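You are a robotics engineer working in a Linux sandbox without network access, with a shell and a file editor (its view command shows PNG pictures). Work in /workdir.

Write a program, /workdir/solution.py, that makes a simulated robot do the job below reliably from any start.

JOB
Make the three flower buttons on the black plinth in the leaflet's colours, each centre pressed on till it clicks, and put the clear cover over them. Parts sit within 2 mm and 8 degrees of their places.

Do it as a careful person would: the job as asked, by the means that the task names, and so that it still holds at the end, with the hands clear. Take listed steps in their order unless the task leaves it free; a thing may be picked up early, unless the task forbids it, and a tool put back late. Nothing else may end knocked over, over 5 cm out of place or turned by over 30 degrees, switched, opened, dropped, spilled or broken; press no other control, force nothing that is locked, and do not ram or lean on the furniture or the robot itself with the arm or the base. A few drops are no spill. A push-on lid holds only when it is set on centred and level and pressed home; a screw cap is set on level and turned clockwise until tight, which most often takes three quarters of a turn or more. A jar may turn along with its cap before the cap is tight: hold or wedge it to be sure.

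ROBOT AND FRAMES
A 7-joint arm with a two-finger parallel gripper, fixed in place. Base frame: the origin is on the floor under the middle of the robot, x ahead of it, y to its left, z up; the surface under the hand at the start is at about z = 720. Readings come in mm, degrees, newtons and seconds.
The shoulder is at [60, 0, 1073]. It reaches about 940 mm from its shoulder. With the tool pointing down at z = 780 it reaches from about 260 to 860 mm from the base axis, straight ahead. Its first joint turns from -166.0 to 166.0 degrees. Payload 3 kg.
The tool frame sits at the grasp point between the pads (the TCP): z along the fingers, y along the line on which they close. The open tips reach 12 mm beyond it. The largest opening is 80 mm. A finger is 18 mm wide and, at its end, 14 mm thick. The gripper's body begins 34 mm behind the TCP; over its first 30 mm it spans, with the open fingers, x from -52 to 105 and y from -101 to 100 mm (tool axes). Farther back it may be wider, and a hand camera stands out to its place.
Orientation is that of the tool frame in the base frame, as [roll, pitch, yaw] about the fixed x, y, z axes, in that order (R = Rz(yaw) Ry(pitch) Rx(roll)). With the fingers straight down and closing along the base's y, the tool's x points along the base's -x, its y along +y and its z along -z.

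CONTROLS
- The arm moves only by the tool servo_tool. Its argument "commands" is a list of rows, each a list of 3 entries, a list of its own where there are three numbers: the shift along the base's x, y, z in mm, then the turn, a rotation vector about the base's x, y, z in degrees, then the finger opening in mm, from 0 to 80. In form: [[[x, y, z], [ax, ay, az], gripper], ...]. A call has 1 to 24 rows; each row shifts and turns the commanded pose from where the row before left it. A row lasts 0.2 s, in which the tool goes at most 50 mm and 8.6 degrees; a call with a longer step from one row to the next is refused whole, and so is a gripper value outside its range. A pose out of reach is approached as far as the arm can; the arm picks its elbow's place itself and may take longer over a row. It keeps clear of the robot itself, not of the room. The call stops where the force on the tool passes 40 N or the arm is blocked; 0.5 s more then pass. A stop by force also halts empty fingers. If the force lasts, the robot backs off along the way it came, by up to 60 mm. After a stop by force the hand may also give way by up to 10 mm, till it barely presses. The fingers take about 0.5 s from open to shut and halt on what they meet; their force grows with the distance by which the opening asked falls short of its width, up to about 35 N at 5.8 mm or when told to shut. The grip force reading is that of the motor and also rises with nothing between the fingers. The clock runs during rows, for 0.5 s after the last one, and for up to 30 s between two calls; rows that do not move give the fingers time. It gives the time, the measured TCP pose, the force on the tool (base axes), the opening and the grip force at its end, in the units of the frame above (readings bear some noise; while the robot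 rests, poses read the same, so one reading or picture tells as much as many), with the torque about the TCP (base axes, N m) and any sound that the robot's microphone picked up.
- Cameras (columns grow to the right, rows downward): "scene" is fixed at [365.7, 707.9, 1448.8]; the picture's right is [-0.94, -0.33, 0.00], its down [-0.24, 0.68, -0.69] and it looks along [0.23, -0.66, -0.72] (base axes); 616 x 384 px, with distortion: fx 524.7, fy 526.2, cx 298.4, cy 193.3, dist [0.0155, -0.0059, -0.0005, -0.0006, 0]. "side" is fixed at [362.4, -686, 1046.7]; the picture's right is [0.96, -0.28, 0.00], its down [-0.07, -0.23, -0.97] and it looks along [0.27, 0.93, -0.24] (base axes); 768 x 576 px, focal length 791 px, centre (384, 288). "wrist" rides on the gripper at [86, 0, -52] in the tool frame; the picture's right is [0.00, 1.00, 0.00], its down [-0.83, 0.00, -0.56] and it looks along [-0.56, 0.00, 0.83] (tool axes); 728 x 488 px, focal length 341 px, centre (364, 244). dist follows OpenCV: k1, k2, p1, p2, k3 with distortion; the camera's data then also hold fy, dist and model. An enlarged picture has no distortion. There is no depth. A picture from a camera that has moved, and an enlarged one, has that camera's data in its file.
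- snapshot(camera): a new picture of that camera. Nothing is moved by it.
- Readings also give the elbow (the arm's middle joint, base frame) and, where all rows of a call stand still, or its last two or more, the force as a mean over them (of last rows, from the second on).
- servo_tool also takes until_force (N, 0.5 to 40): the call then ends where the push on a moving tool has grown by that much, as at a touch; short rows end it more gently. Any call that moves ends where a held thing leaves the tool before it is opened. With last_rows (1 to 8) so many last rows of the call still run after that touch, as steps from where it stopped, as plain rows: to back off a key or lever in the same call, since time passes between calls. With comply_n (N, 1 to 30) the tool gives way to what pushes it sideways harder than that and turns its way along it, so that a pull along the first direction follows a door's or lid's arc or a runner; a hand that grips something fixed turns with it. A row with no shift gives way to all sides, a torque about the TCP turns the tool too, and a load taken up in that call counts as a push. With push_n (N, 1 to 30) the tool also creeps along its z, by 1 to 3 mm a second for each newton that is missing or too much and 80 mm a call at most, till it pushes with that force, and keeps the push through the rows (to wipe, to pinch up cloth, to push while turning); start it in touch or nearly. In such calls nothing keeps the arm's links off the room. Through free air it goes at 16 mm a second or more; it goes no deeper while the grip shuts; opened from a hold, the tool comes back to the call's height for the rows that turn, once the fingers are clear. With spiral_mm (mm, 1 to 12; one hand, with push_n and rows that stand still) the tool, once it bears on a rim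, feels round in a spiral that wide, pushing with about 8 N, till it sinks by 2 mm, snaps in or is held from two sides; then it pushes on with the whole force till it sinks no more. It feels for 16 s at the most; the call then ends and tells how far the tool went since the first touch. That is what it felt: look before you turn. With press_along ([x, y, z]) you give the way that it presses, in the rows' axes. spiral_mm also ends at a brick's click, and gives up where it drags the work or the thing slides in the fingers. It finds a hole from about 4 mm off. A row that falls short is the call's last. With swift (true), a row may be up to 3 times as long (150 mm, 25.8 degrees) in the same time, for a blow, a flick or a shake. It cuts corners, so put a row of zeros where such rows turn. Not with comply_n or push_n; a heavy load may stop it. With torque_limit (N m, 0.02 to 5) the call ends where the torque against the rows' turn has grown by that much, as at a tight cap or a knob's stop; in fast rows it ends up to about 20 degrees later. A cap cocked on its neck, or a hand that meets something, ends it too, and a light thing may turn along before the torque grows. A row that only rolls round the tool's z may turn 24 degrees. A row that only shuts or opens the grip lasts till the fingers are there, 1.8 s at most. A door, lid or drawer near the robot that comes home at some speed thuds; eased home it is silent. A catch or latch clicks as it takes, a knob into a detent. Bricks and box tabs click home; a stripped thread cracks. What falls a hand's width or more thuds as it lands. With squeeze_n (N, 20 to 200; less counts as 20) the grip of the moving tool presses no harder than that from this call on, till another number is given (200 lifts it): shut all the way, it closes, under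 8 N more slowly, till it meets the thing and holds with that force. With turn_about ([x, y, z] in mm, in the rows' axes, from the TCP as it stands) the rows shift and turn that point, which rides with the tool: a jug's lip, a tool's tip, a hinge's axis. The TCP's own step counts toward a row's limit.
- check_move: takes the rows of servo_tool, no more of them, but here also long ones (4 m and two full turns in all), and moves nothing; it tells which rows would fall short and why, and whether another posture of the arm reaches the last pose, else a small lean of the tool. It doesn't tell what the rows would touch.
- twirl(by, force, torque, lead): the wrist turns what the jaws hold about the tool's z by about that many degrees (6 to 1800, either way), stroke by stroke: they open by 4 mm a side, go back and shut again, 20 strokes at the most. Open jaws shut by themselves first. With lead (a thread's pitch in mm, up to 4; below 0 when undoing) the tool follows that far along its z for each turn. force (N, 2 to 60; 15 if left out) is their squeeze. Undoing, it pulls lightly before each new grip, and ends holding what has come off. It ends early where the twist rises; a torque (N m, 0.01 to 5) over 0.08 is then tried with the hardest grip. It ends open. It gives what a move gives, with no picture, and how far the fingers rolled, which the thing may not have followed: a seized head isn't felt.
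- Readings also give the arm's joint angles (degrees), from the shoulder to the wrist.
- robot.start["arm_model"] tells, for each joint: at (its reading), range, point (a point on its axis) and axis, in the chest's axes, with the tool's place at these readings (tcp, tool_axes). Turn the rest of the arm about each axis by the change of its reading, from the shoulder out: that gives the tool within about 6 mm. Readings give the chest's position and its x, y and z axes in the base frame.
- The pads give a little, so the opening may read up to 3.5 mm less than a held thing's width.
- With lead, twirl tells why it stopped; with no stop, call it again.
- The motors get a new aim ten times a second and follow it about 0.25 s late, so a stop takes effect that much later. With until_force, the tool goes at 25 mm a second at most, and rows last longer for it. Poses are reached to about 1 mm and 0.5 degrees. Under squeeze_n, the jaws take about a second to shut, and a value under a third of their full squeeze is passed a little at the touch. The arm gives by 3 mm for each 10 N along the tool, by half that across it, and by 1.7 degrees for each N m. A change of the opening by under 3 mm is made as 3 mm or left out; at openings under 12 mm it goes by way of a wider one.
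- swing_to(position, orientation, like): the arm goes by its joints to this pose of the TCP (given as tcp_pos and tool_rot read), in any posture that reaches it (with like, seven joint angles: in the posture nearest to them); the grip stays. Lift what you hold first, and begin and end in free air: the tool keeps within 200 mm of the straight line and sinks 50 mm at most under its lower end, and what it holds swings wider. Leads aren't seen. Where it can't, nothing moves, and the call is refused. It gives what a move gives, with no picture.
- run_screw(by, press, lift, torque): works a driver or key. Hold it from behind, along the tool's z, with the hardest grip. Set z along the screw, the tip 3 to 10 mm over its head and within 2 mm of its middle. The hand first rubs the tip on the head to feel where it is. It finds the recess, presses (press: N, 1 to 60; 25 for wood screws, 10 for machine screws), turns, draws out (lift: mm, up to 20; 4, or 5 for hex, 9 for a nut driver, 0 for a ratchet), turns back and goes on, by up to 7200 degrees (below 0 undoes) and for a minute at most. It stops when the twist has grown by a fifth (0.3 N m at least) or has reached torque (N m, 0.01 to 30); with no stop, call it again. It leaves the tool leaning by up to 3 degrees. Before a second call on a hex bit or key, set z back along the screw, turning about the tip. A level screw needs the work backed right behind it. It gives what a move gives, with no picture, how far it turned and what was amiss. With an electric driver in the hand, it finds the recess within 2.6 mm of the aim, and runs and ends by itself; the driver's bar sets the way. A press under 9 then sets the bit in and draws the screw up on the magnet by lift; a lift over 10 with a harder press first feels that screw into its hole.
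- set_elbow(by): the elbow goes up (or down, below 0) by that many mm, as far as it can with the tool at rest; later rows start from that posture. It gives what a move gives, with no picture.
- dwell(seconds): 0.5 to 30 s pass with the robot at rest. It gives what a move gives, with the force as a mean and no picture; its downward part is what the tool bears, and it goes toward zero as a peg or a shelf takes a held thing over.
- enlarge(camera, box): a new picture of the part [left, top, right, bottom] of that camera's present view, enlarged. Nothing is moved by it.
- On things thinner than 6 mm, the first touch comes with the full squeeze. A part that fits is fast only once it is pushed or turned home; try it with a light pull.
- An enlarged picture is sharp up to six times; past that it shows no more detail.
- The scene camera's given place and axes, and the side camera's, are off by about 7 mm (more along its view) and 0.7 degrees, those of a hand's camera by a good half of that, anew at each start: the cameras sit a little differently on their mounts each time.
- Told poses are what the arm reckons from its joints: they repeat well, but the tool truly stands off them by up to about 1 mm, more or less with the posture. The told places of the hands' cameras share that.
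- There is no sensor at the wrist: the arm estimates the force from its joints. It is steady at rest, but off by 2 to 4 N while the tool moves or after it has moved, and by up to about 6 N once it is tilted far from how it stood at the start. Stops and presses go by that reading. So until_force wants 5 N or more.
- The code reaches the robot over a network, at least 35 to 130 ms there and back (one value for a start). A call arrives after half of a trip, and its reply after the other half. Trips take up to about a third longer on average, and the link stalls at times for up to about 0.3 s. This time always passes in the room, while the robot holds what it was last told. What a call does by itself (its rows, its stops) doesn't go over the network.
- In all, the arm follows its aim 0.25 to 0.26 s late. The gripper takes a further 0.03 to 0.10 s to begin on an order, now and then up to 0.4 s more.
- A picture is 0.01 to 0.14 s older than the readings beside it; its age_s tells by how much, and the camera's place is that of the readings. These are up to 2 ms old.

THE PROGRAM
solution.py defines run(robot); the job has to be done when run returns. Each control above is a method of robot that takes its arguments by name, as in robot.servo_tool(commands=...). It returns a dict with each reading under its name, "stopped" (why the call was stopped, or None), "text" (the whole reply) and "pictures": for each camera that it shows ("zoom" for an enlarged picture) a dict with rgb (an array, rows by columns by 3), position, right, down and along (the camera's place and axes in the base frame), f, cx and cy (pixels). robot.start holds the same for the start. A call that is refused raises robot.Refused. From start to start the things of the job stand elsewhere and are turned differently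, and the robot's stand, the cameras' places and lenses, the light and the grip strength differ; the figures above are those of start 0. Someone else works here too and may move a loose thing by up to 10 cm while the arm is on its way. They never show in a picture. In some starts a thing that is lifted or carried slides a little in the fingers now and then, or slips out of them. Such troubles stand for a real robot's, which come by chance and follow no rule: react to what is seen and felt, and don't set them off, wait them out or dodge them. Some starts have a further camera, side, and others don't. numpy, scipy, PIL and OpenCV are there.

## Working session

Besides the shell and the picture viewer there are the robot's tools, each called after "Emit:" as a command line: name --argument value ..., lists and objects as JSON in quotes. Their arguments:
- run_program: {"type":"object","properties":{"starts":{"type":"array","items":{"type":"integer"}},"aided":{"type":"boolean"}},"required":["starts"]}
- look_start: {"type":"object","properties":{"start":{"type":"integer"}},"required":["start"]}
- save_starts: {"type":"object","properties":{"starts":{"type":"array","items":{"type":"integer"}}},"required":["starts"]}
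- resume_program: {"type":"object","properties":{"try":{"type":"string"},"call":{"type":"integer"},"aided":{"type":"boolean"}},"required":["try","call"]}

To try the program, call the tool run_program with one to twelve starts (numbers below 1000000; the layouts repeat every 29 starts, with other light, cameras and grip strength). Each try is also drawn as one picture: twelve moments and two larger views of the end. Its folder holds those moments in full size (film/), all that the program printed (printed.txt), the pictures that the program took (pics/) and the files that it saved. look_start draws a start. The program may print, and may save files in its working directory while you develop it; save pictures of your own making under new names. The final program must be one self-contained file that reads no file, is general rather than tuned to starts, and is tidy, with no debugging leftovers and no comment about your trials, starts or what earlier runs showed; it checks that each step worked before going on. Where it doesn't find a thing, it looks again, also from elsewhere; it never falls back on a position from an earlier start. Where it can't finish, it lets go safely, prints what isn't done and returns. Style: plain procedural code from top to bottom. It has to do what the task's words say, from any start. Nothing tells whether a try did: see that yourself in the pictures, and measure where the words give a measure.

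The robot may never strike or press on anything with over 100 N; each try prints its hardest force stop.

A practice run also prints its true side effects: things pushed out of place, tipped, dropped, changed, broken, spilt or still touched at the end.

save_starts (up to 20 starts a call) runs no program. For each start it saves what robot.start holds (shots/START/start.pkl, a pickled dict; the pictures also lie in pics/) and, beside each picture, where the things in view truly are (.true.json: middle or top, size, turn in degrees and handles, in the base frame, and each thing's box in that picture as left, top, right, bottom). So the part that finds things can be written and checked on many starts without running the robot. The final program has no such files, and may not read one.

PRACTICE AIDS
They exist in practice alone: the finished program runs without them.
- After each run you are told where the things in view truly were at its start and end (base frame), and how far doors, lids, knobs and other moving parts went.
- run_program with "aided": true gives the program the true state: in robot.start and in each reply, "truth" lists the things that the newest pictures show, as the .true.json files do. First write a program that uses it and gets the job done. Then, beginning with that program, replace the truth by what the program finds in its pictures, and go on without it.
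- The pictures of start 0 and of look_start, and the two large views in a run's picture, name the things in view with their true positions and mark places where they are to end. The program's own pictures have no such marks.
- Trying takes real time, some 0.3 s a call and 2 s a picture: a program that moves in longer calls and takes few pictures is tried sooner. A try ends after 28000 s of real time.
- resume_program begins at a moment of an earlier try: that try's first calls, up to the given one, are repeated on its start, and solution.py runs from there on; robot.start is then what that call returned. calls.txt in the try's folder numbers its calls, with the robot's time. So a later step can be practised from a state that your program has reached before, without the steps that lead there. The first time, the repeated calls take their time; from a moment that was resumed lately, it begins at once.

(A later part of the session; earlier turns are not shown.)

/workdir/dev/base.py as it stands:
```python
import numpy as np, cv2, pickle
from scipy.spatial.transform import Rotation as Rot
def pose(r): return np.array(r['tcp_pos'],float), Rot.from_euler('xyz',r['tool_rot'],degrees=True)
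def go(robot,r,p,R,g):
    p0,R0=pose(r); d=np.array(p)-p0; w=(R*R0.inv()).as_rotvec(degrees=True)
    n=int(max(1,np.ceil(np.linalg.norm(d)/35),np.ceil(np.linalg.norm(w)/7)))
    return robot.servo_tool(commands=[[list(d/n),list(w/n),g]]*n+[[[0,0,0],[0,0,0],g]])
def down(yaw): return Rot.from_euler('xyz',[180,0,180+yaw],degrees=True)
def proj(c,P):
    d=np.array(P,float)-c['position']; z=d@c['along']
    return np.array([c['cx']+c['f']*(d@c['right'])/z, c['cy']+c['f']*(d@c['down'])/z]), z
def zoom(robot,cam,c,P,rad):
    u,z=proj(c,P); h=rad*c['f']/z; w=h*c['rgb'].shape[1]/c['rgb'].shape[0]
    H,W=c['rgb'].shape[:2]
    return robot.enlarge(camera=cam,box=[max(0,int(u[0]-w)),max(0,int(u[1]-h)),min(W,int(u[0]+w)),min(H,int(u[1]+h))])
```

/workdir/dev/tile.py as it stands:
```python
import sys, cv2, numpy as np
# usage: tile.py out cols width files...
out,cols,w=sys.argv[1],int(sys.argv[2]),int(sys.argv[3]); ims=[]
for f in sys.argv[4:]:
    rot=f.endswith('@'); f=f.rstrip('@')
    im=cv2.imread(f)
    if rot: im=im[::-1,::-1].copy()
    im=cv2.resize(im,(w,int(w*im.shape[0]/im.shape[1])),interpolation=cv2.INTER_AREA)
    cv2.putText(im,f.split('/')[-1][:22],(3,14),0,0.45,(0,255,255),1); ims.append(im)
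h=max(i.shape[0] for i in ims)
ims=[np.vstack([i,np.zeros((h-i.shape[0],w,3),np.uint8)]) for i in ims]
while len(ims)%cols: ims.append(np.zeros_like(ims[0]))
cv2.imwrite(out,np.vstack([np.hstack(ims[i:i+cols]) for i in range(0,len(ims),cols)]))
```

Emit:
run_program --starts '[0]'

```text
start 0: the program ran to its end; ended at 110 s after 152 calls; force stops 0; side effects: none; picture: runs/007_start0/film.png
truly, at the start (base frame, mm): sample plinth middle [544.0, 162.0, 733.0], turned 0.0 degrees; button back middle [706.0, 70.0, 730.0], turned -160.0 degrees; large orange petal ring middle [598.0, 338.0, 742.0], turned -87.0 degrees; small white petal ring middle [678.0, 273.0, 742.0], turned -56.0 degrees; button back middle [639.0, 46.0, 730.0], turned 107.0 degrees; large pink petal ring middle [674.0, 342.0, 742.0], turned -70.0 degrees; small yellow petal ring middle [528.0, 265.0, 742.0], turned -39.0 degrees; button back middle [745.0, -133.0, 730.0], turned -66.0 degrees; large green petal ring middle [524.0, 334.0, 742.0], turned -53.0 degrees; small red petal ring middle [603.0, 269.0, 742.0], turned -22.0 degrees; clear cover middle [774.0, 109.0, 737.0], turned -86.0 degrees; button centre middle [782.0, -63.0, 725.0], turned -152.0 degrees; button centre middle [671.0, -112.0, 725.0], turned -86.0 degrees; button centre middle [825.0, -109.0, 725.0], turned -112.0 degrees; parts rail middle [665.0, -45.0, 729.0], turned 0.0 degrees; green sieve middle [580.0, -207.0, 734.0], turned -81.0 degrees
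truly, at the end (base frame, mm): sample plinth middle [544.0, 162.0, 733.0], turned 0.0 degrees; button back middle [706.0, 70.0, 730.0], turned -160.0 degrees; large orange petal ring middle [598.0, 338.0, 742.0], turned -87.0 degrees; small white petal ring middle [678.0, 273.0, 742.0], turned -56.0 degrees; button back middle [639.0, 46.0, 730.0], turned 107.0 degrees; large pink petal ring middle [674.0, 342.0, 742.0], turned -70.0 degrees; small yellow petal ring middle [528.0, 265.0, 742.0], turned -39.0 degrees; button back middle [745.0, -133.0, 730.0], turned -66.0 degrees; large green petal ring middle [524.0, 334.0, 742.0], turned -53.0 degrees; small red petal ring middle [603.0, 269.0, 742.0], turned -22.0 degrees; clear cover middle [774.0, 109.0, 737.0], turned -86.0 degrees; button centre middle [782.0, -63.0, 725.0], turned -152.0 degrees; button centre middle [671.0, -112.0, 725.0], turned -86.0 degrees; button centre middle [825.0, -109.0, 725.0], turned -112.0 degrees; parts rail middle [665.0, -45.0, 729.0], turned 0.0 degrees; green sieve middle [580.0, -207.0, 734.0], turned -81.0 degrees
9, 0.4] 79.8
[0.3, 0, 0] [545.6, 161.8, 807.3] [179.8, 0.1, 180.0] [-1.5, -0.7, 0.3] 80.6
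[0.3, 0, 0] [545.6, 161.8, 807.4] [179.8, 0.1, 180.0] [-1.6, -0.6, 0.3] 81.3
[0.3, 0, 0] [546.8, 162.3, 807.3] [179.8, 0.1, 180.0] [-1.4, -0.6, 0.5] 82.1
[-0.3, 0, 0] [546.6, 162.3, 807.3] [179.8, 0.1, 180.0] [-1.3, -0.9, 0.5] 82.8
[-0.3, 0, 0] [545.7, 162.0, 807.4] [179.8, 0.1, 180.0] [-1.3, -0.9, 0.7] 83.5
[-0.3, 0, 0] [545.7, 162.1, 807.4] [179.8, 0.1, 180.0] [-1.4, -0.8, 0.7] 84.3
[-0.3, 0, 0] [545.7, 162.1, 807.4] [179.8, 0.1, 180.0] [-1.2, -0.7, 0.7] 85.0
[-0.3, 0, 0] [544.8, 161.7, 807.3] [179.8, 0.1, 180.0] [-0.7, -1.0, 0.2] 85.8
[-0.3, 0, 0] [544.7, 161.8, 807.2] [179.8, 0.1, 180.0] [-1.0, -0.9, 0.4] 86.5
[0, 0.3, 0] [544.7, 161.8, 807.2] [179.8, 0.1, 180.0] [-1.2, -0.8, 0.5] 87.2
[0, 0.3, 0] [544.7, 163.1, 807.2] [179.8, 0.1, 180.0] [-0.7, -0.8, 0.4] 88.0
[0, 0.3, 0] [544.7, 163.0, 807.2] [179.8, 0.1, 180.0] [-0.7, -1.0, 0.4] 88.7
[0, 0.3, 0] [544.7, 163.0, 807.2] [179.8, 0.1, 180.0] [-0.7, -1.1, 0.1] 89.5
[0, 0, -0.3] [544.7, 163.0, 807.2] [179.8, 0.1, 180.0] [-0.7, -1.1, 0.3] 90.2
[0, 0, -0.3] [544.7, 162.9, 806.2] [179.8, 0.1, 180.0] [-0.9, -1.1, 0.4] 91.0
[0, 0, -0.3] [544.7, 162.9, 806.3] [179.8, 0.1, 180.0] [-0.8, -1.0, 0.2] 91.7
[0, 0, -0.3] [544.7, 162.9, 806.3] [179.8, 0.1, 180.0] [-0.8, -1.0, 0.3] 92.4
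[0, 0, -0.3] [544.6, 162.9, 805.1] [179.8, 0.0, 180.0] [-1.0, -0.9, 0.4] 93.2
[544.6, 162.9, 805.2] [179.8, 0.1, 180.0] [-1.0, -1.0, 0.5]
[544.6, 162.9, 805.2] [179.8, 0.1, 180.0] [-1.2, -0.8, 0.5]
[544.6, 162.9, 805.2] [179.8, 0.1, 180.0] [-0.8, -1.1, 0.5]
t: 103.6
tcp_pos: [450.1, -0.2, 732.2]
tool_rot: [179.9, 0.0, 180.0]
ft_force: [-1.2, -0.4, 1.5]
moment: [0.17, -0.03, 0.09]
opening: 0.0
finger_force: 26.4
joint angles: [-10.2, 26.4, 3.3, 151.4, -31.2, 2.6, 23.9]
elbow: [272.0, -32.9, 1319.2]
joints allow a turn about the tool's z of: [170.0, -260.0]
chest position: [-0.0, 0.1, 1073.0]
chest axes: [[1.0, 0.0, 0.0], [0.0, 1.0, 0.0], [0.0, 0.0, 1.0]]
stopped in row 17: the force on the tool changed by as much as was asked; the commanded pose now lies on the row's line, as far along as the tool got
[450.2, -0.2, 732.2] [179.9, 0.0, 180.0] [-1.7, -0.3, 1.4]
[450.2, -0.2, 732.1] [179.9, 0.0, 180.0] [-1.7, 0.0, 3.6]
[450.2, -0.1, 732.1] [179.9, 0.0, 180.0] [-2.8, 0.1, 7.2]
[450.2, -0.1, 732.1] [179.9, 0.0, 180.0] [-3.0, -0.1, 10.0]
[450.2, -0.1, 732.1] [180.0, 0.0, -180.0] [-4.2, -0.1, 12.7]
[450.2, -0.1, 732.1] [180.0, 0.0, -180.0] [-4.6, 0.1, 16.2]
```

```bash
cd /workdir; head -22 runs/007_start0/printed.txt | sed 's/  */ /g'; P=runs/007_start0/pics; ls $P | wc -l; python3 dev/tile.py dev/m3.png 3 480 $(ls $P/*zoom.png | head -6)
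```

```text
tool [511.1, -31.3, 968.4] [180.0, -0.1, 180.0] {'position': array([ 424.3, -31.5, 1021.1]), 'right': array([-3.e-04, 1.e+00, 7.e-04]), 'down': array([ 8.273e-01, -1.000e-04, 5.617e-01]), 'along': array([ 5.617e-01, 8.000e-04, -8.273e-01]), 'f': 340.9, 'cx': 364.0, 'cy': 244.0, 'age_s': 0.099}
[0, 0, 55] 0 0 (([ 0.1, -0.4, 0. ]), ([-0. , -0.1, 0. ])) (([ 0.1, -0.3, 0.1]), ([-0. , -0.1, 0. ])) (([-0.2, 0.6, 0.2]), ([-0. , -0.1, 0. ])) (([ 0.2, -0.3, -0.1]), ([-0.2, 0.4, -0. ])) [-2.2, -1.0, 1.2] [18.5, 22.8, 0.1, 134.9, -0.1, 21.8, 18.6]
[0, 0, 55] -80 0 (([ 0.7, -0.4, -0.4]), ([-0.15, -0.33, 0.2 ])) (([-0.5, 0. , -0.4]), ([0.15, 0.33, 0.1 ])) (([0.3, 0.7, 0.8]), ([-0.26, -0.25, -0.3 ])) (([-0.5, -0.2, -0.2]), ([ 0.21, -0.06, 0.2 ])) [-1.2, -0.9, 0.0] [35.7, 23.9, -15.3, 134.0, 14.9, 23.7, 88.2]
[0, 0, 55] 0 0 (([-0.2, -0.4, -0.4]), ([-0.1, -0.1, -0.1])) (([-0.2, -0.4, -0.4]), ([-0.1, -0.1, 0. ])) (([-0.6, 0.4, 0.4]), ([-0.1, -0.1, 0. ])) (([ 0.7, -0.6, 0.4]), ([0.3, 0.1, 0. ])) [-1.1, -1.1, 0.6] [18.8, 22.9, -0.2, 134.7, -0.7, 22.5, 19.2]
[0, 0, 55] 90 0 (([-1. , 0.2, 0. ]), ([-0.4, 0.1, 0. ])) (([ 0. , -0.6, 0.1]), ([ 0.3, -0.2, 0.1])) (([0. , 0.4, 0. ]), ([0.1, 0.2, 0.1])) (([ 0.3, -0.6, 0. ]), ([-0.4, 0.1, -0.4])) [-0.8, -0.6, -0.6] [-1.6, 24.2, 17.8, 134.2, -17.5, 23.4, -59.5]
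[0, 0, 55] 180 0 (([ 0.7, 0.2, -0.1]), ([0.4, 0.2, 0.1])) (([-0.3, -0.5, 0.1]), ([-0.1, 0.1, 0.2])) (([-0.3, -0.5, 0. ]), ([-0.1, 0.1, 0.2])) (([0.2, 0.8, 0. ]), ([ 0. , -0.3, -0.3])) [-0.1, -1.1, -1.0] [-19.7, 28.6, 34.3, 132.5, -35.0, 28.0, -137.2]
[0, 0, 120] 180 0 (([ 0.3, -0.2, 0.6]), ([-0. , -0. , 0.3])) (([ 0.1, -0.2, -0.5]), ([-0. , -0. , -0.3])) (([-0.2, 0.9, -0.5]), ([-0. , -0. , -0.2])) (([ 0.2, -0.4, 0.8]), ([-0. , 0. , 0.3])) [-1.3, -1.0, -0.5] [-27.0, 19.3, 43.7, 134.6, -24.3, 33.6, -144.1]
[0, 0, 120] 90 0 (([-0.4, -1. , -1.4]), ([ 0.1, -0.1, -0.1])) (([0.1, 0.4, 0.9]), ([ 0.1, -0.1, -0.2])) (([ 0.3, 0.2, -0.4]), ([ 0.1, -0.1, 0.4])) (([-0.3, 0.2, -0.2]), ([-0.1, 0.4, -0.2])) [-0.8, -1.8, 1.0] [-11.2, 15.4, 28.5, 135.4, -14.2, 31.3, -61.6]
[0, 0, 120] 0 0 (([-0.1, -0.5, 0.2]), ([ 0.1, -0. , 0.3])) (([-0.4, 0.4, 0.2]), ([-0.4, -0.2, -0.3])) (([ 0.5, -0.3, -0.9]), ([-0.1, 0.5, 0.2])) (([0., 0., 1.]), ([ 0.2, -0.3, -0.3])) [-0.8, -0.4, 0.1] [3.4, 14.2, 14.6, 135.2, -6.9, 31.6, 23.2]
[0, 0, 120] -80 0 (([ 0. , 0. , -0.4]), ([ 0.25, -0.26, 0.2 ])) (([ 0. , 0. , -0.4]), ([0.06, 0.21, 0.1 ])) (([ 0.1, -0.2, 0.1]), ([-0.33, 0.14, -0.2 ])) (([ 0. , 0.3, -0.1]), ([ 0.21, -0.06, 0.2 ])) [-1.1, -0.6, 0.2] [15.4, 13.6, 3.0, 135.4, -1.7, 31.2, 99.9]
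[70, 0, 80] 0 0 (([-0.3, 0.4, -0.8]), ([ 0. , -0.2, -0.2])) (([ 0.2, -0.6, 0.5]), ([ 0. , -0.2, -0.1])) (([-0.2, 0.9, 0.2]), ([-0.2, 0.3, 0.4])) (([ 0. , -0.6, -0.6]), ([ 0. , -0.1, -0.1])) [-0.9, -1.3, -0.1] [2.1, 27.8, 13.8, 120.9, -11.9, 32.7, 24.3]
-115 is not a number from 0 to 488
[0, 50, 80] 0 0 (([ 0.6, -0.1, -0.4]), ([ 0. , -0.1, -0.1])) (([-0.2, 0.4, 0.4]), ([ 0. , -0.2, -0.1])) (([0.1, 0. , 0.4]), ([ 0.3, 0.5, -0.1])) (([0. , 0.1, 0.4]), ([ 0. , -0.2, -0.1])) [-0.3, -0.8, 1.2] [7.3, 22.2, 15.2, 131.2, -12.1, 28.0, 32.0]
[-20, 0, 70] 0 -25 (([ 0. , -0.6, -0.6]), ([-0.18, 0. , 0.32])) (([-0.2, 0.5, 0.8]), ([-0.09, -0.1 , -0.14])) (([-0.1, -0.4, -0.9]), ([-0.09, -0. , -0.14])) (([0.8, 0.5, 0.4]), ([ 0.18, -0. , 0.18])) [-1.1, -1.0, 1.1] [63.0, 30.3, -50.4, 144.5, -55.8, -16.4, 79.5]
[20, 0, 70] 0 25 (([-0.7, -0.4, -0.1]), ([-0.18, 0.1 , 0.08])) (([ 0.2, -0.1, -0.2]), ([-0.18, 0.2 , 0.08])) (([0.3, 0. , 0.8]), ([ 0.45, -0.1 , 0.09])) (([ 0.2, 0.1, -0.3]), ([ 0. , -0.3, -0.4])) [-1.7, 0.7, 0.4] [-7.7, 34.8, 24.9, 111.0, -8.2, 61.9, 21.3]
[0, 0, 0] [544.7, 161.6, 807.2] [179.8, 0.1, 180.0] [-0.9, -0.5, 0.6] 77.6
[0, 0, 0] [544.7, 161.6, 807.2] [179.8, 0.1, 180.0] [-0.9, -0.6, 0.3] 78.4
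[0.3, 0, 0] [544.7, 161.6, 807.2] [179.8, 0.1, 180.0] [-1.1, -0.6, 0.5] 79.1
[0.3, 0, 0] [545.7, 161.9, 807.4] [179.8, 0.1, 180.0] [-1.5, -0.9, 0.4] 79.8
[0.3, 0, 0] [545.6, 161.8, 807.3] [179.8, 0.1, 180.0] [-1.5, -0.7, 0.3] 80.6
[0.3, 0, 0] [545.6, 161.8, 807.4] [179.8, 0.1, 180.0] [-1.6, -0.6, 0.3] 81.3
[0.3, 0, 0] [546.8, 162.3, 807.3] [179.8, 0.1, 180.0] [-1.4, -0.6, 0.5] 82.1
134
```

View /workdir/dev/m3.png

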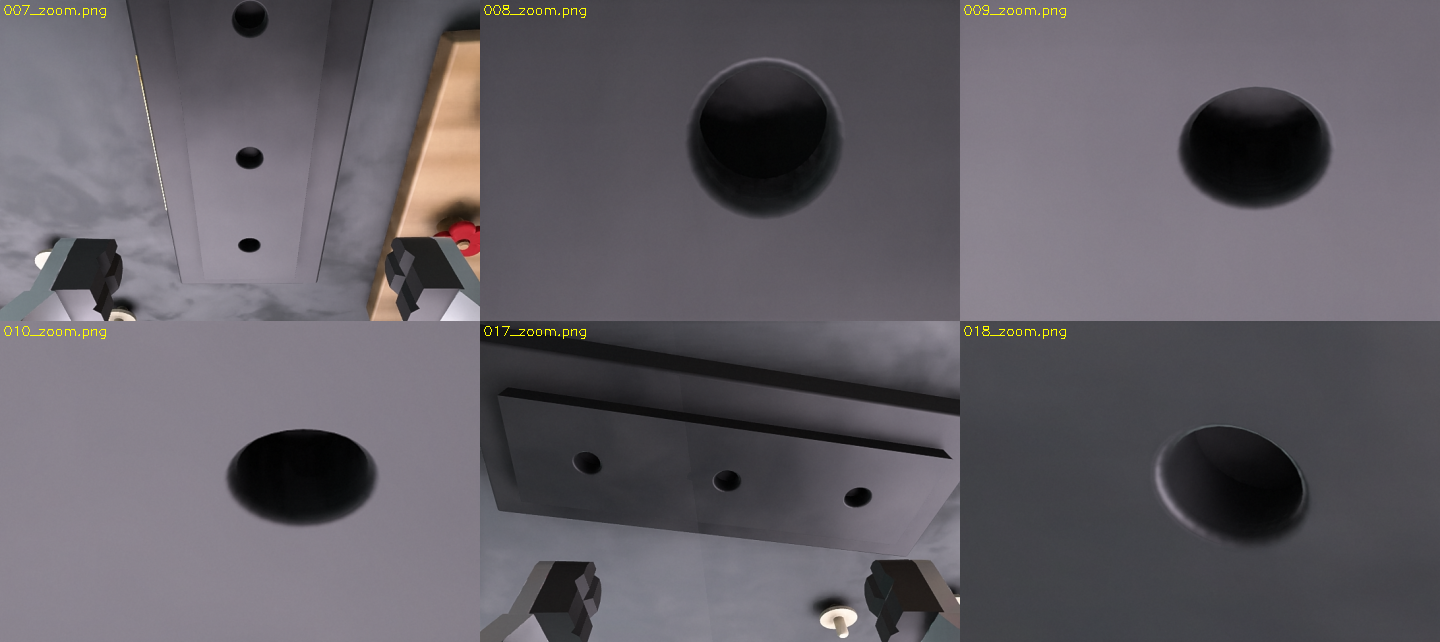

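```bash
cd /workdir; cat dev/base.py > solution.py; cat >> solution.py <<'E'
def run(robot):
    r=robot.start
    cp,cR=pose(r)
    rng=np.random.default_rng(0)
    def mv(p,R,tail=0,n=None,tag='',**kw):
        nonlocal cp,cR
        d=np.array(p)-cp; w=(R*cR.inv()).as_rotvec(degrees=True)
        n=n or int(max(1,np.ceil(np.linalg.norm(d)/35),np.ceil(np.linalg.norm(w)/7)))
        r=robot.servo_tool(commands=[[list(d/n),list(w/n),80]]*n+[[[0,0,0],[0,0,0],80]]*tail,**kw)
        cp,cR=np.array(p,float),R
        p0,R0=pose(r); print(tag,n,tail,np.round(p0-cp,1),np.round((R0*R.inv()).as_rotvec(degrees=True),1),r['t'])
        return r
    for k in range(6):
        P=np.array([600,50,830])+rng.uniform(-1,1,3)*[120,150,30]; R=down(rng.uniform(-60,60))
        mv(P,R,tag='long')
        mv(P,R,tag='  still')
        if k<3:
            mv(P+[0,0,-4],R,tag='  dz4')
            mv(P+[0.3,0,-8],R,tag='  dz4+.3x')
            mv(P+[0.3,0.3,-20],R,n=6,tag='  dz12/6')
            mv(P+[0.3,0.3,-26],R,n=6,tag='  dz6/6')
        else:
            mv(P+[0,0,-4],Rot.from_euler('z',2,degrees=True)*R,tag='  dz4 yaw2')
            mv(P+[0,0,-8],R,tag='  dz4 yaw-2')
            mv(P+[0,0,-18],R,n=3,tag='  until',until_force=6)
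            mv(P+[0,0,-19.2],R,n=1,tag='  1.2')
E
```

```text
(no output)
```

Emit:
run_program --starts '[0]'

```text
start 0: the program ran to its end; ended at 44 s after 36 calls; force stops 0; side effects: none; picture: runs/008_start0/film.png
truly, at the start (base frame, mm): sample plinth middle [544.0, 162.0, 733.0], turned 0.0 degrees; button back middle [706.0, 70.0, 730.0], turned -160.0 degrees; large orange petal ring middle [598.0, 338.0, 742.0], turned -87.0 degrees; small white petal ring middle [678.0, 273.0, 742.0], turned -56.0 degrees; button back middle [639.0, 46.0, 730.0], turned 107.0 degrees; large pink petal ring middle [674.0, 342.0, 742.0], turned -70.0 degrees; small yellow petal ring middle [528.0, 265.0, 742.0], turned -39.0 degrees; button back middle [745.0, -133.0, 730.0], turned -66.0 degrees; large green petal ring middle [524.0, 334.0, 742.0], turned -53.0 degrees; small red petal ring middle [603.0, 269.0, 742.0], turned -22.0 degrees; clear cover middle [774.0, 109.0, 737.0], turned -86.0 degrees; button centre middle [782.0, -63.0, 725.0], turned -152.0 degrees; button centre middle [671.0, -112.0, 725.0], turned -86.0 degrees; button centre middle [825.0, -109.0, 725.0], turned -112.0 degrees; parts rail middle [665.0, -45.0, 729.0], turned 0.0 degrees; green sieve middle [580.0, -207.0, 734.0], turned -81.0 degrees
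truly, at the end (base frame, mm): sample plinth middle [544.0, 162.0, 733.0], turned 0.0 degrees; button back middle [706.0, 70.0, 730.0], turned -160.0 degrees; large orange petal ring middle [598.0, 338.0, 742.0], turned -87.0 degrees; small white petal ring middle [678.0, 273.0, 742.0], turned -56.0 degrees; button back middle [639.0, 46.0, 730.0], turned 107.0 degrees; large pink petal ring middle [674.0, 342.0, 742.0], turned -70.0 degrees; small yellow petal ring middle [528.0, 265.0, 742.0], turned -39.0 degrees; button back middle [745.0, -133.0, 730.0], turned -66.0 degrees; large green petal ring middle [524.0, 334.0, 742.0], turned -53.0 degrees; small red petal ring middle [603.0, 269.0, 742.0], turned -22.0 degrees; clear cover middle [774.0, 109.0, 737.0], turned -86.0 degrees; button centre middle [782.0, -63.0, 725.0], turned -152.0 degrees; button centre middle [671.0, -112.0, 725.0], turned -86.0 degrees; button centre middle [825.0, -109.0, 725.0], turned -112.0 degrees; green sieve middle [580.0, -207.0, 734.0], turned -81.0 degrees; parts rail middle [665.0, -45.0, 729.0], turned 0.0 degrees
long 9 0 [-0.4  0.7  0.1] [-0.1  0.2  0. ] 2.4
  still 1 0 [-0.5  0.7  0. ] [-0.  0.  0.] 3.1
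  dz4 1 0 [-0.2  0.7 -0.1] [-0.  0.  0.] 3.8
  dz4+.3x 1 0 [-0.4  0.8  0.5] [-0.  0.  0.] 4.6
  dz12/6 6 0 [-0.6  0.4  0.3] [-0.  0.  0.] 6.3
  dz6/6 6 0 [-0.2  0.6  0.5] [-0.  0.  0.] 8.1
long 13 0 [-0.6  0.3  0.2] [-0.  -0.1  0.1] 11.2
  still 1 0 [-0.8  0.4 -0.5] [-0.  -0.1 -0.1] 11.9
  dz4 1 0 [-0.5  0.6  0.2] [-0.  -0.1 -0.1] 12.7
  dz4+.3x 1 0 [-1.   0.5  0.1] [-0.  -0.1 -0.1] 13.4
  dz12/6 6 0 [-0.8  0.5  0.3] [-0.  -0.1 -0.1] 15.2
  dz6/6 6 0 [-0.9  0.7  0.3] [-0.  -0.1 -0.1] 16.9
long 13 0 [-1.   0.7  0.6] [ 0.2  0.1 -0.1] 20.1
  still 1 0 [-0.8  0.7  0.5] [0.2 0.1 0.2] 20.8
  dz4 1 0 [-0.7  0.6  0.2] [0.2 0.1 0.2] 21.5
  dz4+.3x 1 0 [-0.8  0.6  0.4] [0.2 0.1 0.2] 22.4
  dz12/6 6 0 [-0.2  1.7  0.6] [0.2 0.1 0.2] 24.2
  dz6/6 6 0 [-0.7  1.5  1.3] [0.2 0.1 0.2] 25.9
long 9 0 [-0.6  1.   0.6] [-0.1 -0.1  0.2] 28.2
  still 1 0 [-1.4  1.3  0.5] [-0.2 -0.1  0.1] 29.0
  dz4 yaw2 1 0 [-1.   1.6  0.6] [-0.2 -0.1 -0.1] 29.7
  dz4 yaw-2 1 0 [-1.   1.2  0.8] [-0.2 -0.2  0. ] 30.5
  until 3 0 [-0.9  1.5  0.2] [-0.1 -0.2  0.1] 31.6
  1.2 1 0 [-1.1  1.5  0.5] [-0.2 -0.2  0.1] 32.4
long 5 0 [-1.3  0.5  0.5] [-0.3 -0.2  0.2] 33.9
  still 1 0 [-1.4  0.9  0.4] [-0.2 -0.3 -0. ] 34.7
  dz4 yaw2 1 0 [-1.2  1.1  0.7] [-0.2 -0.3  0.1] 35.4
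  dz4 yaw-2 1 0 [-0.9  0.9  1.1] [-0.2 -0.4  0.1] 36.2
  until 3 0 [-0.4  1.2  1. ] [-0.2 -0.4  0.2] 37.3
  1.2 1 0 [-0.6  1.2  0.8] [-0.1 -0.3  0.2] 38.1
long 7 0 [-1.1  0.6  0.9] [-0.1 -0.1  0. ] 40.2
  still 1 0 [-0.8  0.8  0.8] [-0.1 -0.  -0.1] 40.9
  dz4 yaw2 1 0 [-0.6  1.   0.7] [-0.1 -0.   0. ] 41.6
  dz4 yaw-2 1 0 [-0.7  1.1  0.9] [-0.1 -0.   0. ] 42.4
  until 3 0 [-0.8  1.   0.8] [-0.1  0.1  0.1] 43.5
  1.2 1 0 [-0.8  1.   0.9] [-0.1 -0.   0.1] 44.3
```

```bash
cd /workdir; cat > dev/cams.py <<'E'
import pickle, numpy as np
from scipy.spatial.transform import Rotation as Rot
for s in range(0,40):
    st=pickle.load(open(f'shots/{s}/start.pkl','rb'))
    R=Rot.from_euler('xyz',st['tool_rot'],degrees=True).as_matrix(); p=np.array(st['tcp_pos'])
    w=st['pictures']['wrist']; sc=st['pictures']['scene']; sd=st['pictures'].get('side')
    t=(720-sc['position'][2])/sc['along'][2]
    print(s,np.round(R.T@(w['position']-p)),np.round(R.T@w['along'],2),np.round(R.T@w['right'],2),w['f'],w['rgb'].shape[:2],'dist' in w,'|',sc['f'],sc['rgb'].shape[:2],'dist' in sc,np.round(sc['position']+t*sc['along'])[:2],round(t),'|',sd and (sd['f'],'dist' in sd), st['joint angles'][0])
E
python3 dev/cams.py; python3 -c "
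import cv2,scipy,numpy;print(cv2.__version__,scipy.__version__,numpy.__version__)"; pip list 2>/dev/null | head -30
```

```text
0 [ 87.  -0. -53.] [-0.56  0.    0.83] [ 0.  1. -0.] 340.9 (488, 728) False | 524.7 (384, 616) True [596.  45.] 1012 | (791.3, False) 5.5
1 [ 87.   1. -52.] [-0.56 -0.    0.83] [0. 1. 0.] 340.9 (488, 728) False | 496.9 (384, 616) True [637. 171.] 1030 | (791.3, False) 2.9
2 [ 86.   0. -52.] [-0.56 -0.    0.83] [-0.  1.  0.] 340.9 (488, 728) False | 477.1 (384, 616) True [717. 218.] 992 | (791.3, False) 41.9
3 [ 86.   0. -52.] [-0.56 -0.    0.83] [-0.  1.  0.] 340.9 (488, 728) False | 451.5 (384, 616) True [696. 122.] 975 | (791.3, False) 6.9
4 [ 87.   0. -53.] [-0.56  0.    0.83] [-0.  1. -0.] 340.9 (488, 728) False | 524.7 (384, 616) True [699. 103.] 982 | (791.3, False) 14.7
5 [ 87.   1. -53.] [-0.56 -0.    0.83] [-0.  1. -0.] 340.9 (488, 728) False | 505.9 (384, 616) True [647. 211.] 1035 | (791.3, False) 54.2
6 [ 86.  -1. -52.] [-0.56  0.    0.83] [-0.  1. -0.] 340.9 (488, 728) False | 521.3 (384, 616) True [165. 665.] 1050 | (732.8, False) 55.4
7 [ 87.   1. -52.] [-0.56  0.    0.83] [0. 1. 0.] 340.9 (488, 728) False | 524.7 (384, 616) True [648. 257.] 1374 | (778.4, False) 2.3
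8 [ 86.  -0. -53.] [-0.56  0.    0.83] [-0.  1. -0.] 340.9 (488, 728) False | 488.8 (384, 616) True [744. 174.] 1025 | (778.2, False) 25.5
9 [ 86.  -0. -53.] [-0.56 -0.    0.83] [-0.  1.  0.] 340.9 (488, 728) False | 524.7 (384, 616) True [631. 201.] 1097 | (791.3, False) 69.7
10 [ 85.  -0. -49.] [-0.56  0.    0.83] [-0.  1. -0.] 340.9 (488, 728) False | 439.0 (384, 616) True [629. 189.] 1082 | (791.3, False) 69.1
11 [ 87.  -0. -52.] [-0.56  0.    0.83] [0. 1. 0.] 340.9 (488, 728) False | 524.7 (384, 616) True [533. -24.] 1009 | (791.3, False) 28.8
12 [ 86.  -0. -52.] [-0.56  0.    0.83] [-0.  1. -0.] 340.9 (488, 728) False | 524.7 (384, 616) True [736. 138.] 1014 | (765.3, False) 47.8
13 [ 86.   1. -52.] [-0.56  0.    0.83] [ 0.  1. -0.] 340.9 (488, 728) False | 510.8 (384, 616) True [739. 150.] 994 | (755.6, False) 4.7
14 [ 87.  -1. -53.] [-0.56  0.    0.83] [ 0.  1. -0.] 340.9 (488, 728) False | 521.8 (384, 616) True [697. 242.] 1012 | (710.3, False) 6.6
15 [ 86.   1. -53.] [-0.56 -0.    0.83] [-0.  1.  0.] 340.9 (488, 728) False | 524.7 (384, 616) True [719.  26.] 979 | (791.3, False) 14.6
16 [ 87.  -1. -52.] [-0.56  0.    0.83] [0. 1. 0.] 340.9 (488, 728) False | 469.9 (384, 616) True [662.  68.] 1047 | (791.3, False) 51.7
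17 [ 86.   0. -52.] [-0.56 -0.    0.83] [-0.  1. -0.] 340.9 (488, 728) False | 519.5 (384, 616) True [666. 212.] 1059 | (710.5, False) 38.0
18 [ 87.   0. -52.] [-0.56 -0.    0.83] [-0.  1.  0.] 340.9 (488, 728) False | 490.0 (384, 616) True [729.  49.] 1073 | (725.1, False) 57.5
19 [ 85.   0. -49.] [-0.56 -0.    0.83] [0. 1. 0.] 340.9 (488, 728) False | 522.5 (384, 616) True [576. 278.] 1022 | (791.3, False) 34.0
20 [ 86.   1. -53.] [-0.56 -0.    0.83] [-0.  1.  0.] 340.9 (488, 728) False | 439.6 (384, 616) True [606. 110.] 1002 | (791.3, False) 3.7
21 [ 87.   0. -53.] [-0.56 -0.    0.83] [-0.  1.  0.] 340.9 (488, 728) False | 450.2 (384, 616) True [588. 158.] 999 | (791.3, False) 2.0
22 [ 86.   0. -52.] [-0.56 -0.    0.83] [0. 1. 0.] 340.9 (488, 728) False | 464.9 (384, 616) True [671. 173.] 981 | (791.3, False) 7.6
23 [ 86.  -0. -52.] [-0.56  0.    0.83] [ 0.  1. -0.] 340.9 (488, 728) False | 448.3 (384, 616) True [617. 101.] 1006 | (758.5, False) 26.3
24 [ 84.   0. -48.] [-0.56  0.    0.83] [-0.  1. -0.] 340.9 (488, 728) False | 487.2 (384, 616) True [684. 330.] 1015 | (780.2, False) -5.6
25 [ 87.   1. -52.] [-0.56 -0.    0.83] [-0.  1.  0.] 340.9 (488, 728) False | 507.5 (384, 616) True [697. 194.] 1044 | (758.7, False) 45.3
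26 [ 87.  -1. -52.] [-0.56 -0.    0.83] [-0.  1. -0.] 340.9 (488, 728) False | 524.7 (384, 616) True [697. 220.] 1018 | (791.3, False) -7.8
27 [ 87.  -1. -53.] [-0.56  0.    0.83] [ 0.  1. -0.] 340.9 (488, 728) False | 444.1 (384, 616) True [589.  97.] 1022 | (791.3, False) -14.3
28 [ 87.  -0. -52.] [-0.56 -0.    0.83] [0. 1. 0.] 340.9 (488, 728) False | 437.3 (384, 616) True [581. 220.] 998 | (781.0, False) 12.8
29 [ 85.   0. -52.] [-0.56  0.    0.83] [0. 1. 0.] 340.9 (488, 728) False | 481.7 (384, 616) True [606.  95.] 1017 | (791.3, False) 3.2
30 [ 87.   0. -52.] [-0.56 -0.    0.83] [-0.  1.  0.] 340.9 (488, 728) False | 494.0 (384, 616) True [624. 135.] 1036 | (758.5, False) 47.8
31 [ 86.   1. -53.] [-0.56  0.    0.83] [ 0.  1. -0.] 340.9 (488, 728) False | 503.5 (384, 616) True [727. 237.] 990 | (791.0, False) -6.9
32 [ 87.   0. -52.] [-0.56  0.    0.83] [ 0.  1. -0.] 340.9 (488, 728) False | 524.7 (384, 616) True [725. 164.] 995 | (791.3, False) 0.7
33 [ 87.   0. -52.] [-0.56 -0.    0.83] [-0.  1.  0.] 340.9 (488, 728) False | 524.7 (384, 616) True [752.  34.] 978 | (791.3, False) 5.9
34 [ 87.   1. -53.] [-0.56 -0.    0.83] [-0.  1.  0.] 340.9 (488, 728) False | 516.9 (384, 616) True [623. 160.] 992 | (791.3, False) 16.5
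35 [ 86.   1. -53.] [-0.56 -0.    0.83] [-0.  1.  0.] 340.9 (488, 728) False | 499.0 (384, 616) True [142. 675.] 1012 | (774.5, False) 59.6
36 [ 86.   0. -52.] [-0.56  0.    0.83] [ 0.  1. -0.] 340.9 (488, 728) False | 444.4 (384, 616) True [632. 217.] 1021 | (791.3, False) 48.5
37 [ 86.   0. -52.] [-0.56 -0.    0.83] [-0.  1.  0.] 340.9 (488, 728) False | 447.2 (384, 616) True [697. 140.] 1009 | (781.9, False) 17.0
38 [ 87.   1. -53.] [-0.56 -0.    0.83] [-0.  1.  0.] 340.9 (488, 728) False | 501.3 (384, 616) True [599. 220.] 1030 | (790.2, False) 1.5
39 [ 87.  -0. -52.] [-0.56 -0.    0.83] [-0.  1.  0.] 340.9 (488, 728) False | 524.7 (384, 616) True [660. 235.] 1086 | (749.9, False) 42.0
4.12.0 1.16.1 2.3.5
```

```bash
cd /workdir; cat > dev/util.py <<'E'
import json, glob, cv2, numpy as np
from scipy.spatial.transform import Rotation as Rot
def load(f):
    d=json.load(open(f[:-4]+'.json')); d['rgb']=cv2.imread(f)[:,:,::-1].copy()
    for k in ('position','right','down','along'): d[k]=np.array(d[k],float)
    d['file']=f
    return d
def mk(d,cal=np.zeros(6)):
    A=Rot.from_matrix(np.array([d['right'],d['down'],d['along']]).T).as_matrix()
    return dict(rgb=d['rgb'],C=d['position']+A@cal[:3],A=A@Rot.from_rotvec(cal[3:],degrees=True).as_matrix(),f=d['f'],c=np.array([d['cx'],d['cy']])-0.5,raw=d)
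def project(v,P):
    q=(np.asarray(P,float)-v['C'])@v['A']
    return v['c']+v['f']*q[...,:2]/q[...,2:]
def onplane(v,u,z):
    u=np.asarray(u,float); d=np.concatenate([(u-v['c'])/v['f'],np.ones(u.shape[:-1]+(1,))],-1)@v['A'].T
    return v['C']+d*((z-v['C'][2])/d[...,2:])
def ortho(v,c,z,half,res,img=None):
    g=np.arange(-half,half+1e-6,res); X,Y=np.meshgrid(g+c[0],g+c[1])
    u=project(v,np.dstack([X,Y,np.full_like(X,z)])).astype(np.float32)
    return cv2.remap(v['rgb'] if img is None else img,u[...,0],u[...,1],cv2.INTER_LINEAR)
E
cat > dev/cal1.py <<'E'
import sys; sys.path.insert(0,'dev')
from util import *
from scipy.optimize import least_squares
fs=sorted(glob.glob('runs/007_start0/pics/*zoom.png'))
obs=[]
for f in fs:
    d=load(f); v=mk(d)
    if d['f']<900: continue
    P=onplane(v,[364,244],747); k=int(round((P[0]-544)/55))
    g=cv2.GaussianBlur(cv2.cvtColor(d['rgb'],cv2.COLOR_RGB2GRAY).astype(np.float32),(0,0),1.5)
    o=ortho(v,[544+55*k,162],747,11,0.05,g)
    bg=np.median(o[o>0]); m=((o<bg*0.75)&(o>0)).astype(np.uint8)
    n,lab,st,ce=cv2.connectedComponentsWithStats(m)
    if n<2: continue
    i=1+np.argmax(st[1:,4]); c=max(cv2.findContours((lab==i).astype(np.uint8),0,1)[0],key=len)
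    h=cv2.convexHull(c); (x,y),(a,b),_=cv2.fitEllipse(c)
    Q=np.array([544+55*k-11+x*.05,162-11+y*.05,747])
    if abs(a-b)*.05>0.8 or a*.05<7: continue
    obs.append((d,k,project(v,Q)))
    print(f[-12:],d['f'],k,np.round(Q[:2]-[544+55*k,162],2),round(a*.05,2),round(b*.05,2))
def res(p):
    r=[]
    for d,k,u in obs:
        P=p[6:9]+k*p[10]*np.array([np.cos(p[9]),np.sin(p[9]),0])
        r+=list(onplane(mk(d,p[:6]),u,P[2])[:2]-P[:2])
    return np.array(r)
s=least_squares(res,np.r_[np.zeros(6),544,162,747,0,55],loss='soft_l1',f_scale=0.2)
print(np.round(s.x,3)); print(np.round(res(s.x).reshape(-1,2),2).T)
E
python3 dev/cal1.py
```

```text
008_zoom.png 2158.0 -1 [-1.53  3.1 ] 11.12 11.28
009_zoom.png 2788.4 0 [-1.31  3.81] 11.35 11.61
010_zoom.png 3395.0 1 [-0.91  4.5 ] 11.33 11.58
019_zoom.png 2819.5 0 [2.74 1.14] 10.42 10.91
020_zoom.png 2918.5 1 [3.01 1.8 ] 10.99 11.52
028_zoom.png 2176.9 -1 [-1.95  3.3 ] 11.13 11.29
029_zoom.png 2788.4 0 [-1.8  4. ] 11.35 11.6
030_zoom.png 3395.0 1 [-1.5   4.69] 11.31 11.56
039_zoom.png 2772.5 0 [-4.89 -0.49] 10.13 10.74
040_zoom.png 2772.5 1 [-4.76  0.19] 10.85 11.5
050_zoom.png 2132.7 1 [-0.26 -3.24] 10.54 10.91
059_zoom.png 3868.7 0 [-0.8  -3.92] 10.15 10.81
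060_zoom.png 3222.9 1 [-0.62 -3.09] 10.68 11.0
068_zoom.png 3868.7 -1 [-5.09 -0.85] 10.17 10.96
069_zoom.png 3868.7 0 [-4.88 -0.23] 10.63 10.82
070_zoom.png 3868.7 1 [-4.79  0.46] 11.0 11.44
078_zoom.png 3261.8 -1 [-1.46  3.42] 11.06 11.25
079_zoom.png 3877.6 0 [-1.3   4.11] 11.35 11.53
080_zoom.png 4512.1 1 [-1.1  4.8] 11.37 11.62
088_zoom.png 3780.7 -1 [2.94 0.36] 10.39 10.75
089_zoom.png 3877.6 0 [2.98 1.07] 10.67 10.75
090_zoom.png 3960.8 1 [3.06 1.85] 11.08 11.23
098_zoom.png 2446.4 0 [-1.75  3.3 ] 11.03 11.19
099_zoom.png 3063.8 1 [-1.71  4.07] 11.34 11.53
107_zoom.png 2585.1 -1 [-1.   3.3] 10.89 10.99
108_zoom.png 3199.1 0 [-0.92  4.02] 11.26 11.52
109_zoom.png 3868.7 1 [-0.7   4.61] 11.24 11.63
117_zoom.png 2001.3 -1 [-1.65  2.85] 11.23 11.48
118_zoom.png 2954.4 0 [-1.6  3.6] 11.24 11.5
119_zoom.png 3868.7 1 [-1.04  4.29] 11.15 11.29
127_zoom.png 3024.6 -1 [-1.46  3.37] 10.66 11.01
128_zoom.png 3199.1 0 [-1.17  4.07] 11.21 11.38
129_zoom.png 3395.0 1 [-0.82  4.68] 11.36 11.61
[-2.72600e+00  1.14100e+00  4.87000e-01  2.63000e-01 -4.33000e-01
  3.90000e-01  5.43036e+02  1.62069e+02  7.47195e+02  3.00000e-03
  5.49420e+01]
[[ 0.09  0.12  0.05  0.    0.04 -0.31 -0.34 -0.49 -0.09 -0.01  0.03 -0.11
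  -0.02 -0.04  0.08  0.16 -0.09 -0.03 -0.08  0.03  0.06  0.02 -0.15 -0.2
   0.06  0.05 -0.04  0.11  0.03  0.11  0.04  0.18  0.21]
 [-0.07 -0.1  -0.15 -0.05  0.01  0.12  0.09  0.04 -0.05  0.   -0.21  0.01
   0.11  0.07  0.02  0.04  0.08  0.05 -0.   -0.02  0.04  0.17  0.03  0.07
   0.06  0.14  0.1  -0.24 -0.23 -0.29 -0.07 -0.   -0.03]]
```

```bash
cd /workdir
cat > dev/meas1.py <<'E'
import sys; sys.path.insert(0,'dev')
from util import *
cal=np.array([-2.726,1.141,.487,.263,-.433,.39])
def grid(o,half,res,step=5):
    o=o.copy(); n=o.shape[0]
    for t in np.arange(-half//step*step,half+1,step):
        i=int(round((t+half)/res))
        if 0<=i<n:
            o[i,::4]=(0,255,255) if t else (255,0,0); o[::4,i]=(0,255,255) if t else (255,0,0)
    return o
P='runs/004_start0/pics/'
ims=[]
for f,c,z in [('020',(603,269),742.5),('022',(598,338),742.5)]:
    v=mk(load(P+f+'_zoom.png'),cal)
    o=ortho(v,c,z,25,0.08)
    hsv=cv2.cvtColor(o,cv2.COLOR_RGB2HSV); m=(hsv[...,1]>165).astype(np.uint8)
    cs=sorted(cv2.findContours(m,cv2.RETR_LIST,1)[0],key=cv2.contourArea)[::-1]
    M=cv2.moments(cs[0]); ce=np.array([M['m10'],M['m01']])/M['m00']
    q=(cs[0][:,0]-ce)*.08; a=np.arctan2(q[:,1],q[:,0]); r=np.hypot(*q.T)
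    ph=np.angle(np.sum(r*np.exp(5j*a)))/5
    print('centre',ce*.08-25+c,'phase',np.degrees(ph),'rmax',r.max(),'rmin',r.min())
    aa=np.abs((np.degrees(a-ph)+36)%72-36)
    print([ (k,round(float(np.median(r[abs(aa-k)<1])),2)) for k in range(0,37,3)])
    from scipy.optimize import least_squares
    sel=aa<30; pp=np.c_[r*np.cos(np.radians(aa)),r*np.sin(np.radians(aa))][sel]
    s=least_squares(lambda p:np.hypot(pp[:,0]-p[0],pp[:,1])-p[1],[10,8]); print('petal',s.x,np.std(s.fun))
    print('hole',np.array(cv2.fitEllipse(cs[1])[1])*.08)
    ims.append(grid(o,25,.08))
cv2.imwrite('dev/m.png',np.hstack(ims)[:,:,::-1])
# side elevations of the back: plane through its axis facing the camera
ims=[]
for f in ('011','016'):
    v=mk(load(P+f+'_zoom.png'),cal)
    for z in (729,):
        ims.append(grid(ortho(v,(638.5,46),z,25,0.08),25,.08))
    g=cv2.cvtColor(v['rgb'],cv2.COLOR_RGB2GRAY); m=(g>205).astype(np.uint8)
    for c in sorted(cv2.findContours(m,0,1)[0],key=cv2.contourArea)[::-1][:3]:
        if cv2.contourArea(c)<300: continue
        e=cv2.fitEllipse(cv2.convexHull(c)); print(f,e, [np.round(onplane(v,e[0],z),2)[:2] for z in (728,730,738,740)])
        for z in (728,740):
            q=onplane(v,cv2.convexHull(c)[:,0],z)[:,:2].astype(np.float32); print('   ',z,cv2.fitEllipse(q))
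E
python3 dev/meas1.py
```

```text
centre [601.73084762 269.18629216] phase -19.722385247557234 rmax 15.23443646553783 rmin 10.357324016927008
[(0, 15.04), (3, 15.0), (6, 14.87), (9, 14.77), (12, 14.59), (15, 14.32), (18, 13.95), (21, 13.54), (24, 13.15), (27, 12.65), (30, 11.99), (33, 11.3), (36, 11.14)]
petal [8.9238472  6.12289028] 0.2582652635337324
hole [6.69469666 7.31438782]
centre [597.93489029 339.41316236] phase -15.913143580837568 rmax 21.25593151068159 rmin 14.458518533069405
[(0, 21.07), (3, 21.03), (6, 20.9), (9, 20.69), (12, 20.42), (15, 20.04), (18, 19.57), (21, 19.0), (24, 18.38), (27, 17.68), (30, 16.93), (33, 15.86), (36, 15.12)]
petal [12.35974059  8.71022171] 0.1854416080599365
hole [6.27051025 6.9128717 ]
011 ((410.4908447265625, 229.48187255859375), (170.88079833984375, 267.15032958984375), 89.4559097290039) [array([639.65,  45.84]), array([637.05,  45.79]), array([626.67,  45.6 ]), array([624.07,  45.55])]
    728 ((640.158935546875, 45.82875442504883), (24.299877166748047, 24.371105194091797), 177.4369354248047)
    740 ((624.5214233398438, 45.54719543457031), (21.5107479095459, 21.573806762695312), 177.4390106201172)
011 ((412.3299255371094, 341.3309326171875), (34.30994415283203, 66.20807647705078), 90.2996597290039) [array([656.45,  46.1 ]), array([653.53,  46.05]), array([641.86,  45.84]), array([638.94,  45.79])]
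    728 ((656.4728393554688, 46.1005744934082), (5.451149940490723, 6.386202335357666), 177.04962158203125)
    740 ((638.962890625, 45.787811279296875), (4.825460910797119, 5.653216361999512), 177.0487060546875)
016 ((410.85888671875, 233.57666015625), (112.01477813720703, 265.3337707519531), 92.49750518798828) [array([640.45,  45.06]), array([636.12,  45.55]), array([618.8 ,  47.47]), array([614.47,  47.95])]
    728 ((640.9984130859375, 45.05723571777344), (24.194547653198242, 24.298004150390625), 177.14443969726562)
    740 ((614.9445190429688, 47.94721984863281), (21.03376007080078, 21.12371063232422), 177.14271545410156)
016 ((654.6325073242188, 476.5433654785156), (52.01118469238281, 179.7480010986328), 85.88477325439453) [array([705.22,  67.45]), array([699.48,  67.45]), array([676.51,  67.42]), array([670.77,  67.42])]
    728 ((705.464599609375, 67.3833999633789), (16.445825576782227, 21.53632164001465), 29.1268310546875)
    740 ((670.9888305664062, 67.35669708251953), (14.29739761352539, 18.722816467285156), 29.12716293334961)
016 ((403.53125, 351.0487060546875), (22.403274536132812, 72.31754302978516), 92.69977569580078) [array([668.31,  41.98]), array([663.37,  42.53]), array([643.62,  44.73]), array([638.69,  45.28])]
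    728 ((668.3350830078125, 41.984535217285156), (5.91051721572876, 7.286379814147949), 171.4197540283203)
    740 ((638.7099609375, 45.27593994140625), (5.138360500335693, 6.334476947784424), 171.41958618164062)
```

View /workdir/dev/m.png

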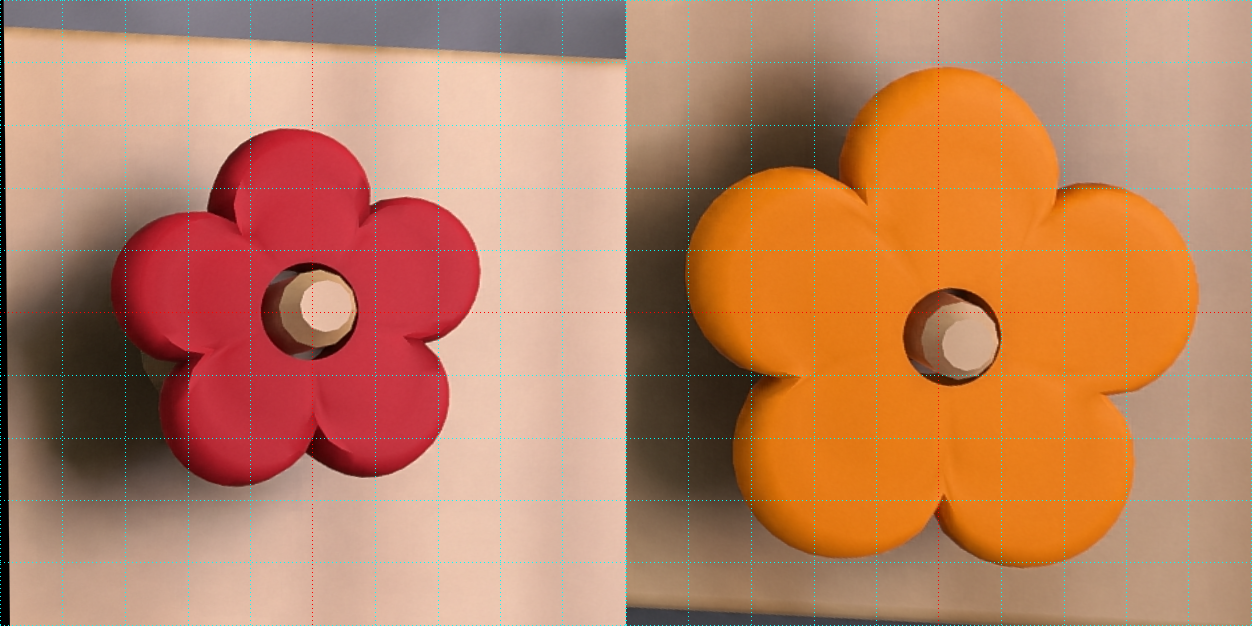

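```bash
cd /workdir
python3 - <<'E'
import json,glob
seen={}
for f in sorted(glob.glob('shots/*/pics/*.true.json')):
    s=int(f.split('/')[1])
    for t in json.load(open(f))['things']:
        n=t['name']
        if any(k in n for k in('petal','button','plinth','cover')): continue
        seen.setdefault(n,{})[s%29]=(t['centre'],t['yaw'],t['size'],t['tilt'],t['foot_top_z'])
for n,d in seen.items():
    print(n,list(d.values())[0][2:],' '.join('%d:(%d,%d,%d)'%(s,v[0][0],v[0][1],v[1]) for s,v in sorted(d.items())))
E
```

```text
parts rail ([170.0, 36.0, 18.0], 0, [720.0, 738.0]) 0:(665,-45,0) 3:(715,-45,0) 4:(715,-145,0) 7:(665,55,0) 13:(765,-95,0) 14:(715,5,0) 19:(665,55,0) 20:(665,-95,0) 21:(665,5,0) 22:(715,-95,0) 27:(665,-95,0) 28:(691,-60,4)
green sieve ([90.0, 90.0, 28.0], 0, [720.0, 748.0]) 0:(580,-207,-81) 1:(580,-207,-81) 2:(630,-157,-81) 3:(630,-207,-81) 4:(630,-307,-81) 5:(630,-257,-81) 7:(580,-107,-81) 8:(680,-207,-81) 9:(580,-207,-81) 14:(630,-157,-81) 20:(580,-257,-81) 21:(580,-157,-81) 24:(630,-107,-81) 26:(680,-207,-81) 27:(580,-257,-81)
orange sieve ([90.0, 90.0, 28.0], 0, [720.0, 748.0]) 1:(580,-327,-96) 2:(630,-277,-96) 3:(630,-327,-96) 5:(630,-377,-96) 8:(680,-327,-96) 9:(580,-327,-96) 24:(630,-227,-96) 26:(680,-327,-96)
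peg board ([125.0, 205.0, 26.0], 0, [720.0, 746.0]) 1:(605,347,-62) 2:(721,387,-68) 4:(734,192,-88) 5:(650,293,-91) 6:(-2,664,24) 7:(660,439,-105) 10:(583,341,-77) 11:(587,162,-128) 12:(653,356,-91) 15:(738,205,-83) 16:(699,282,-102) 17:(576,364,-106) 19:(583,440,-111) 22:(734,296,-102) 23:(641,288,-78) 25:(697,348,-61) 28:(594,336,-105)
```

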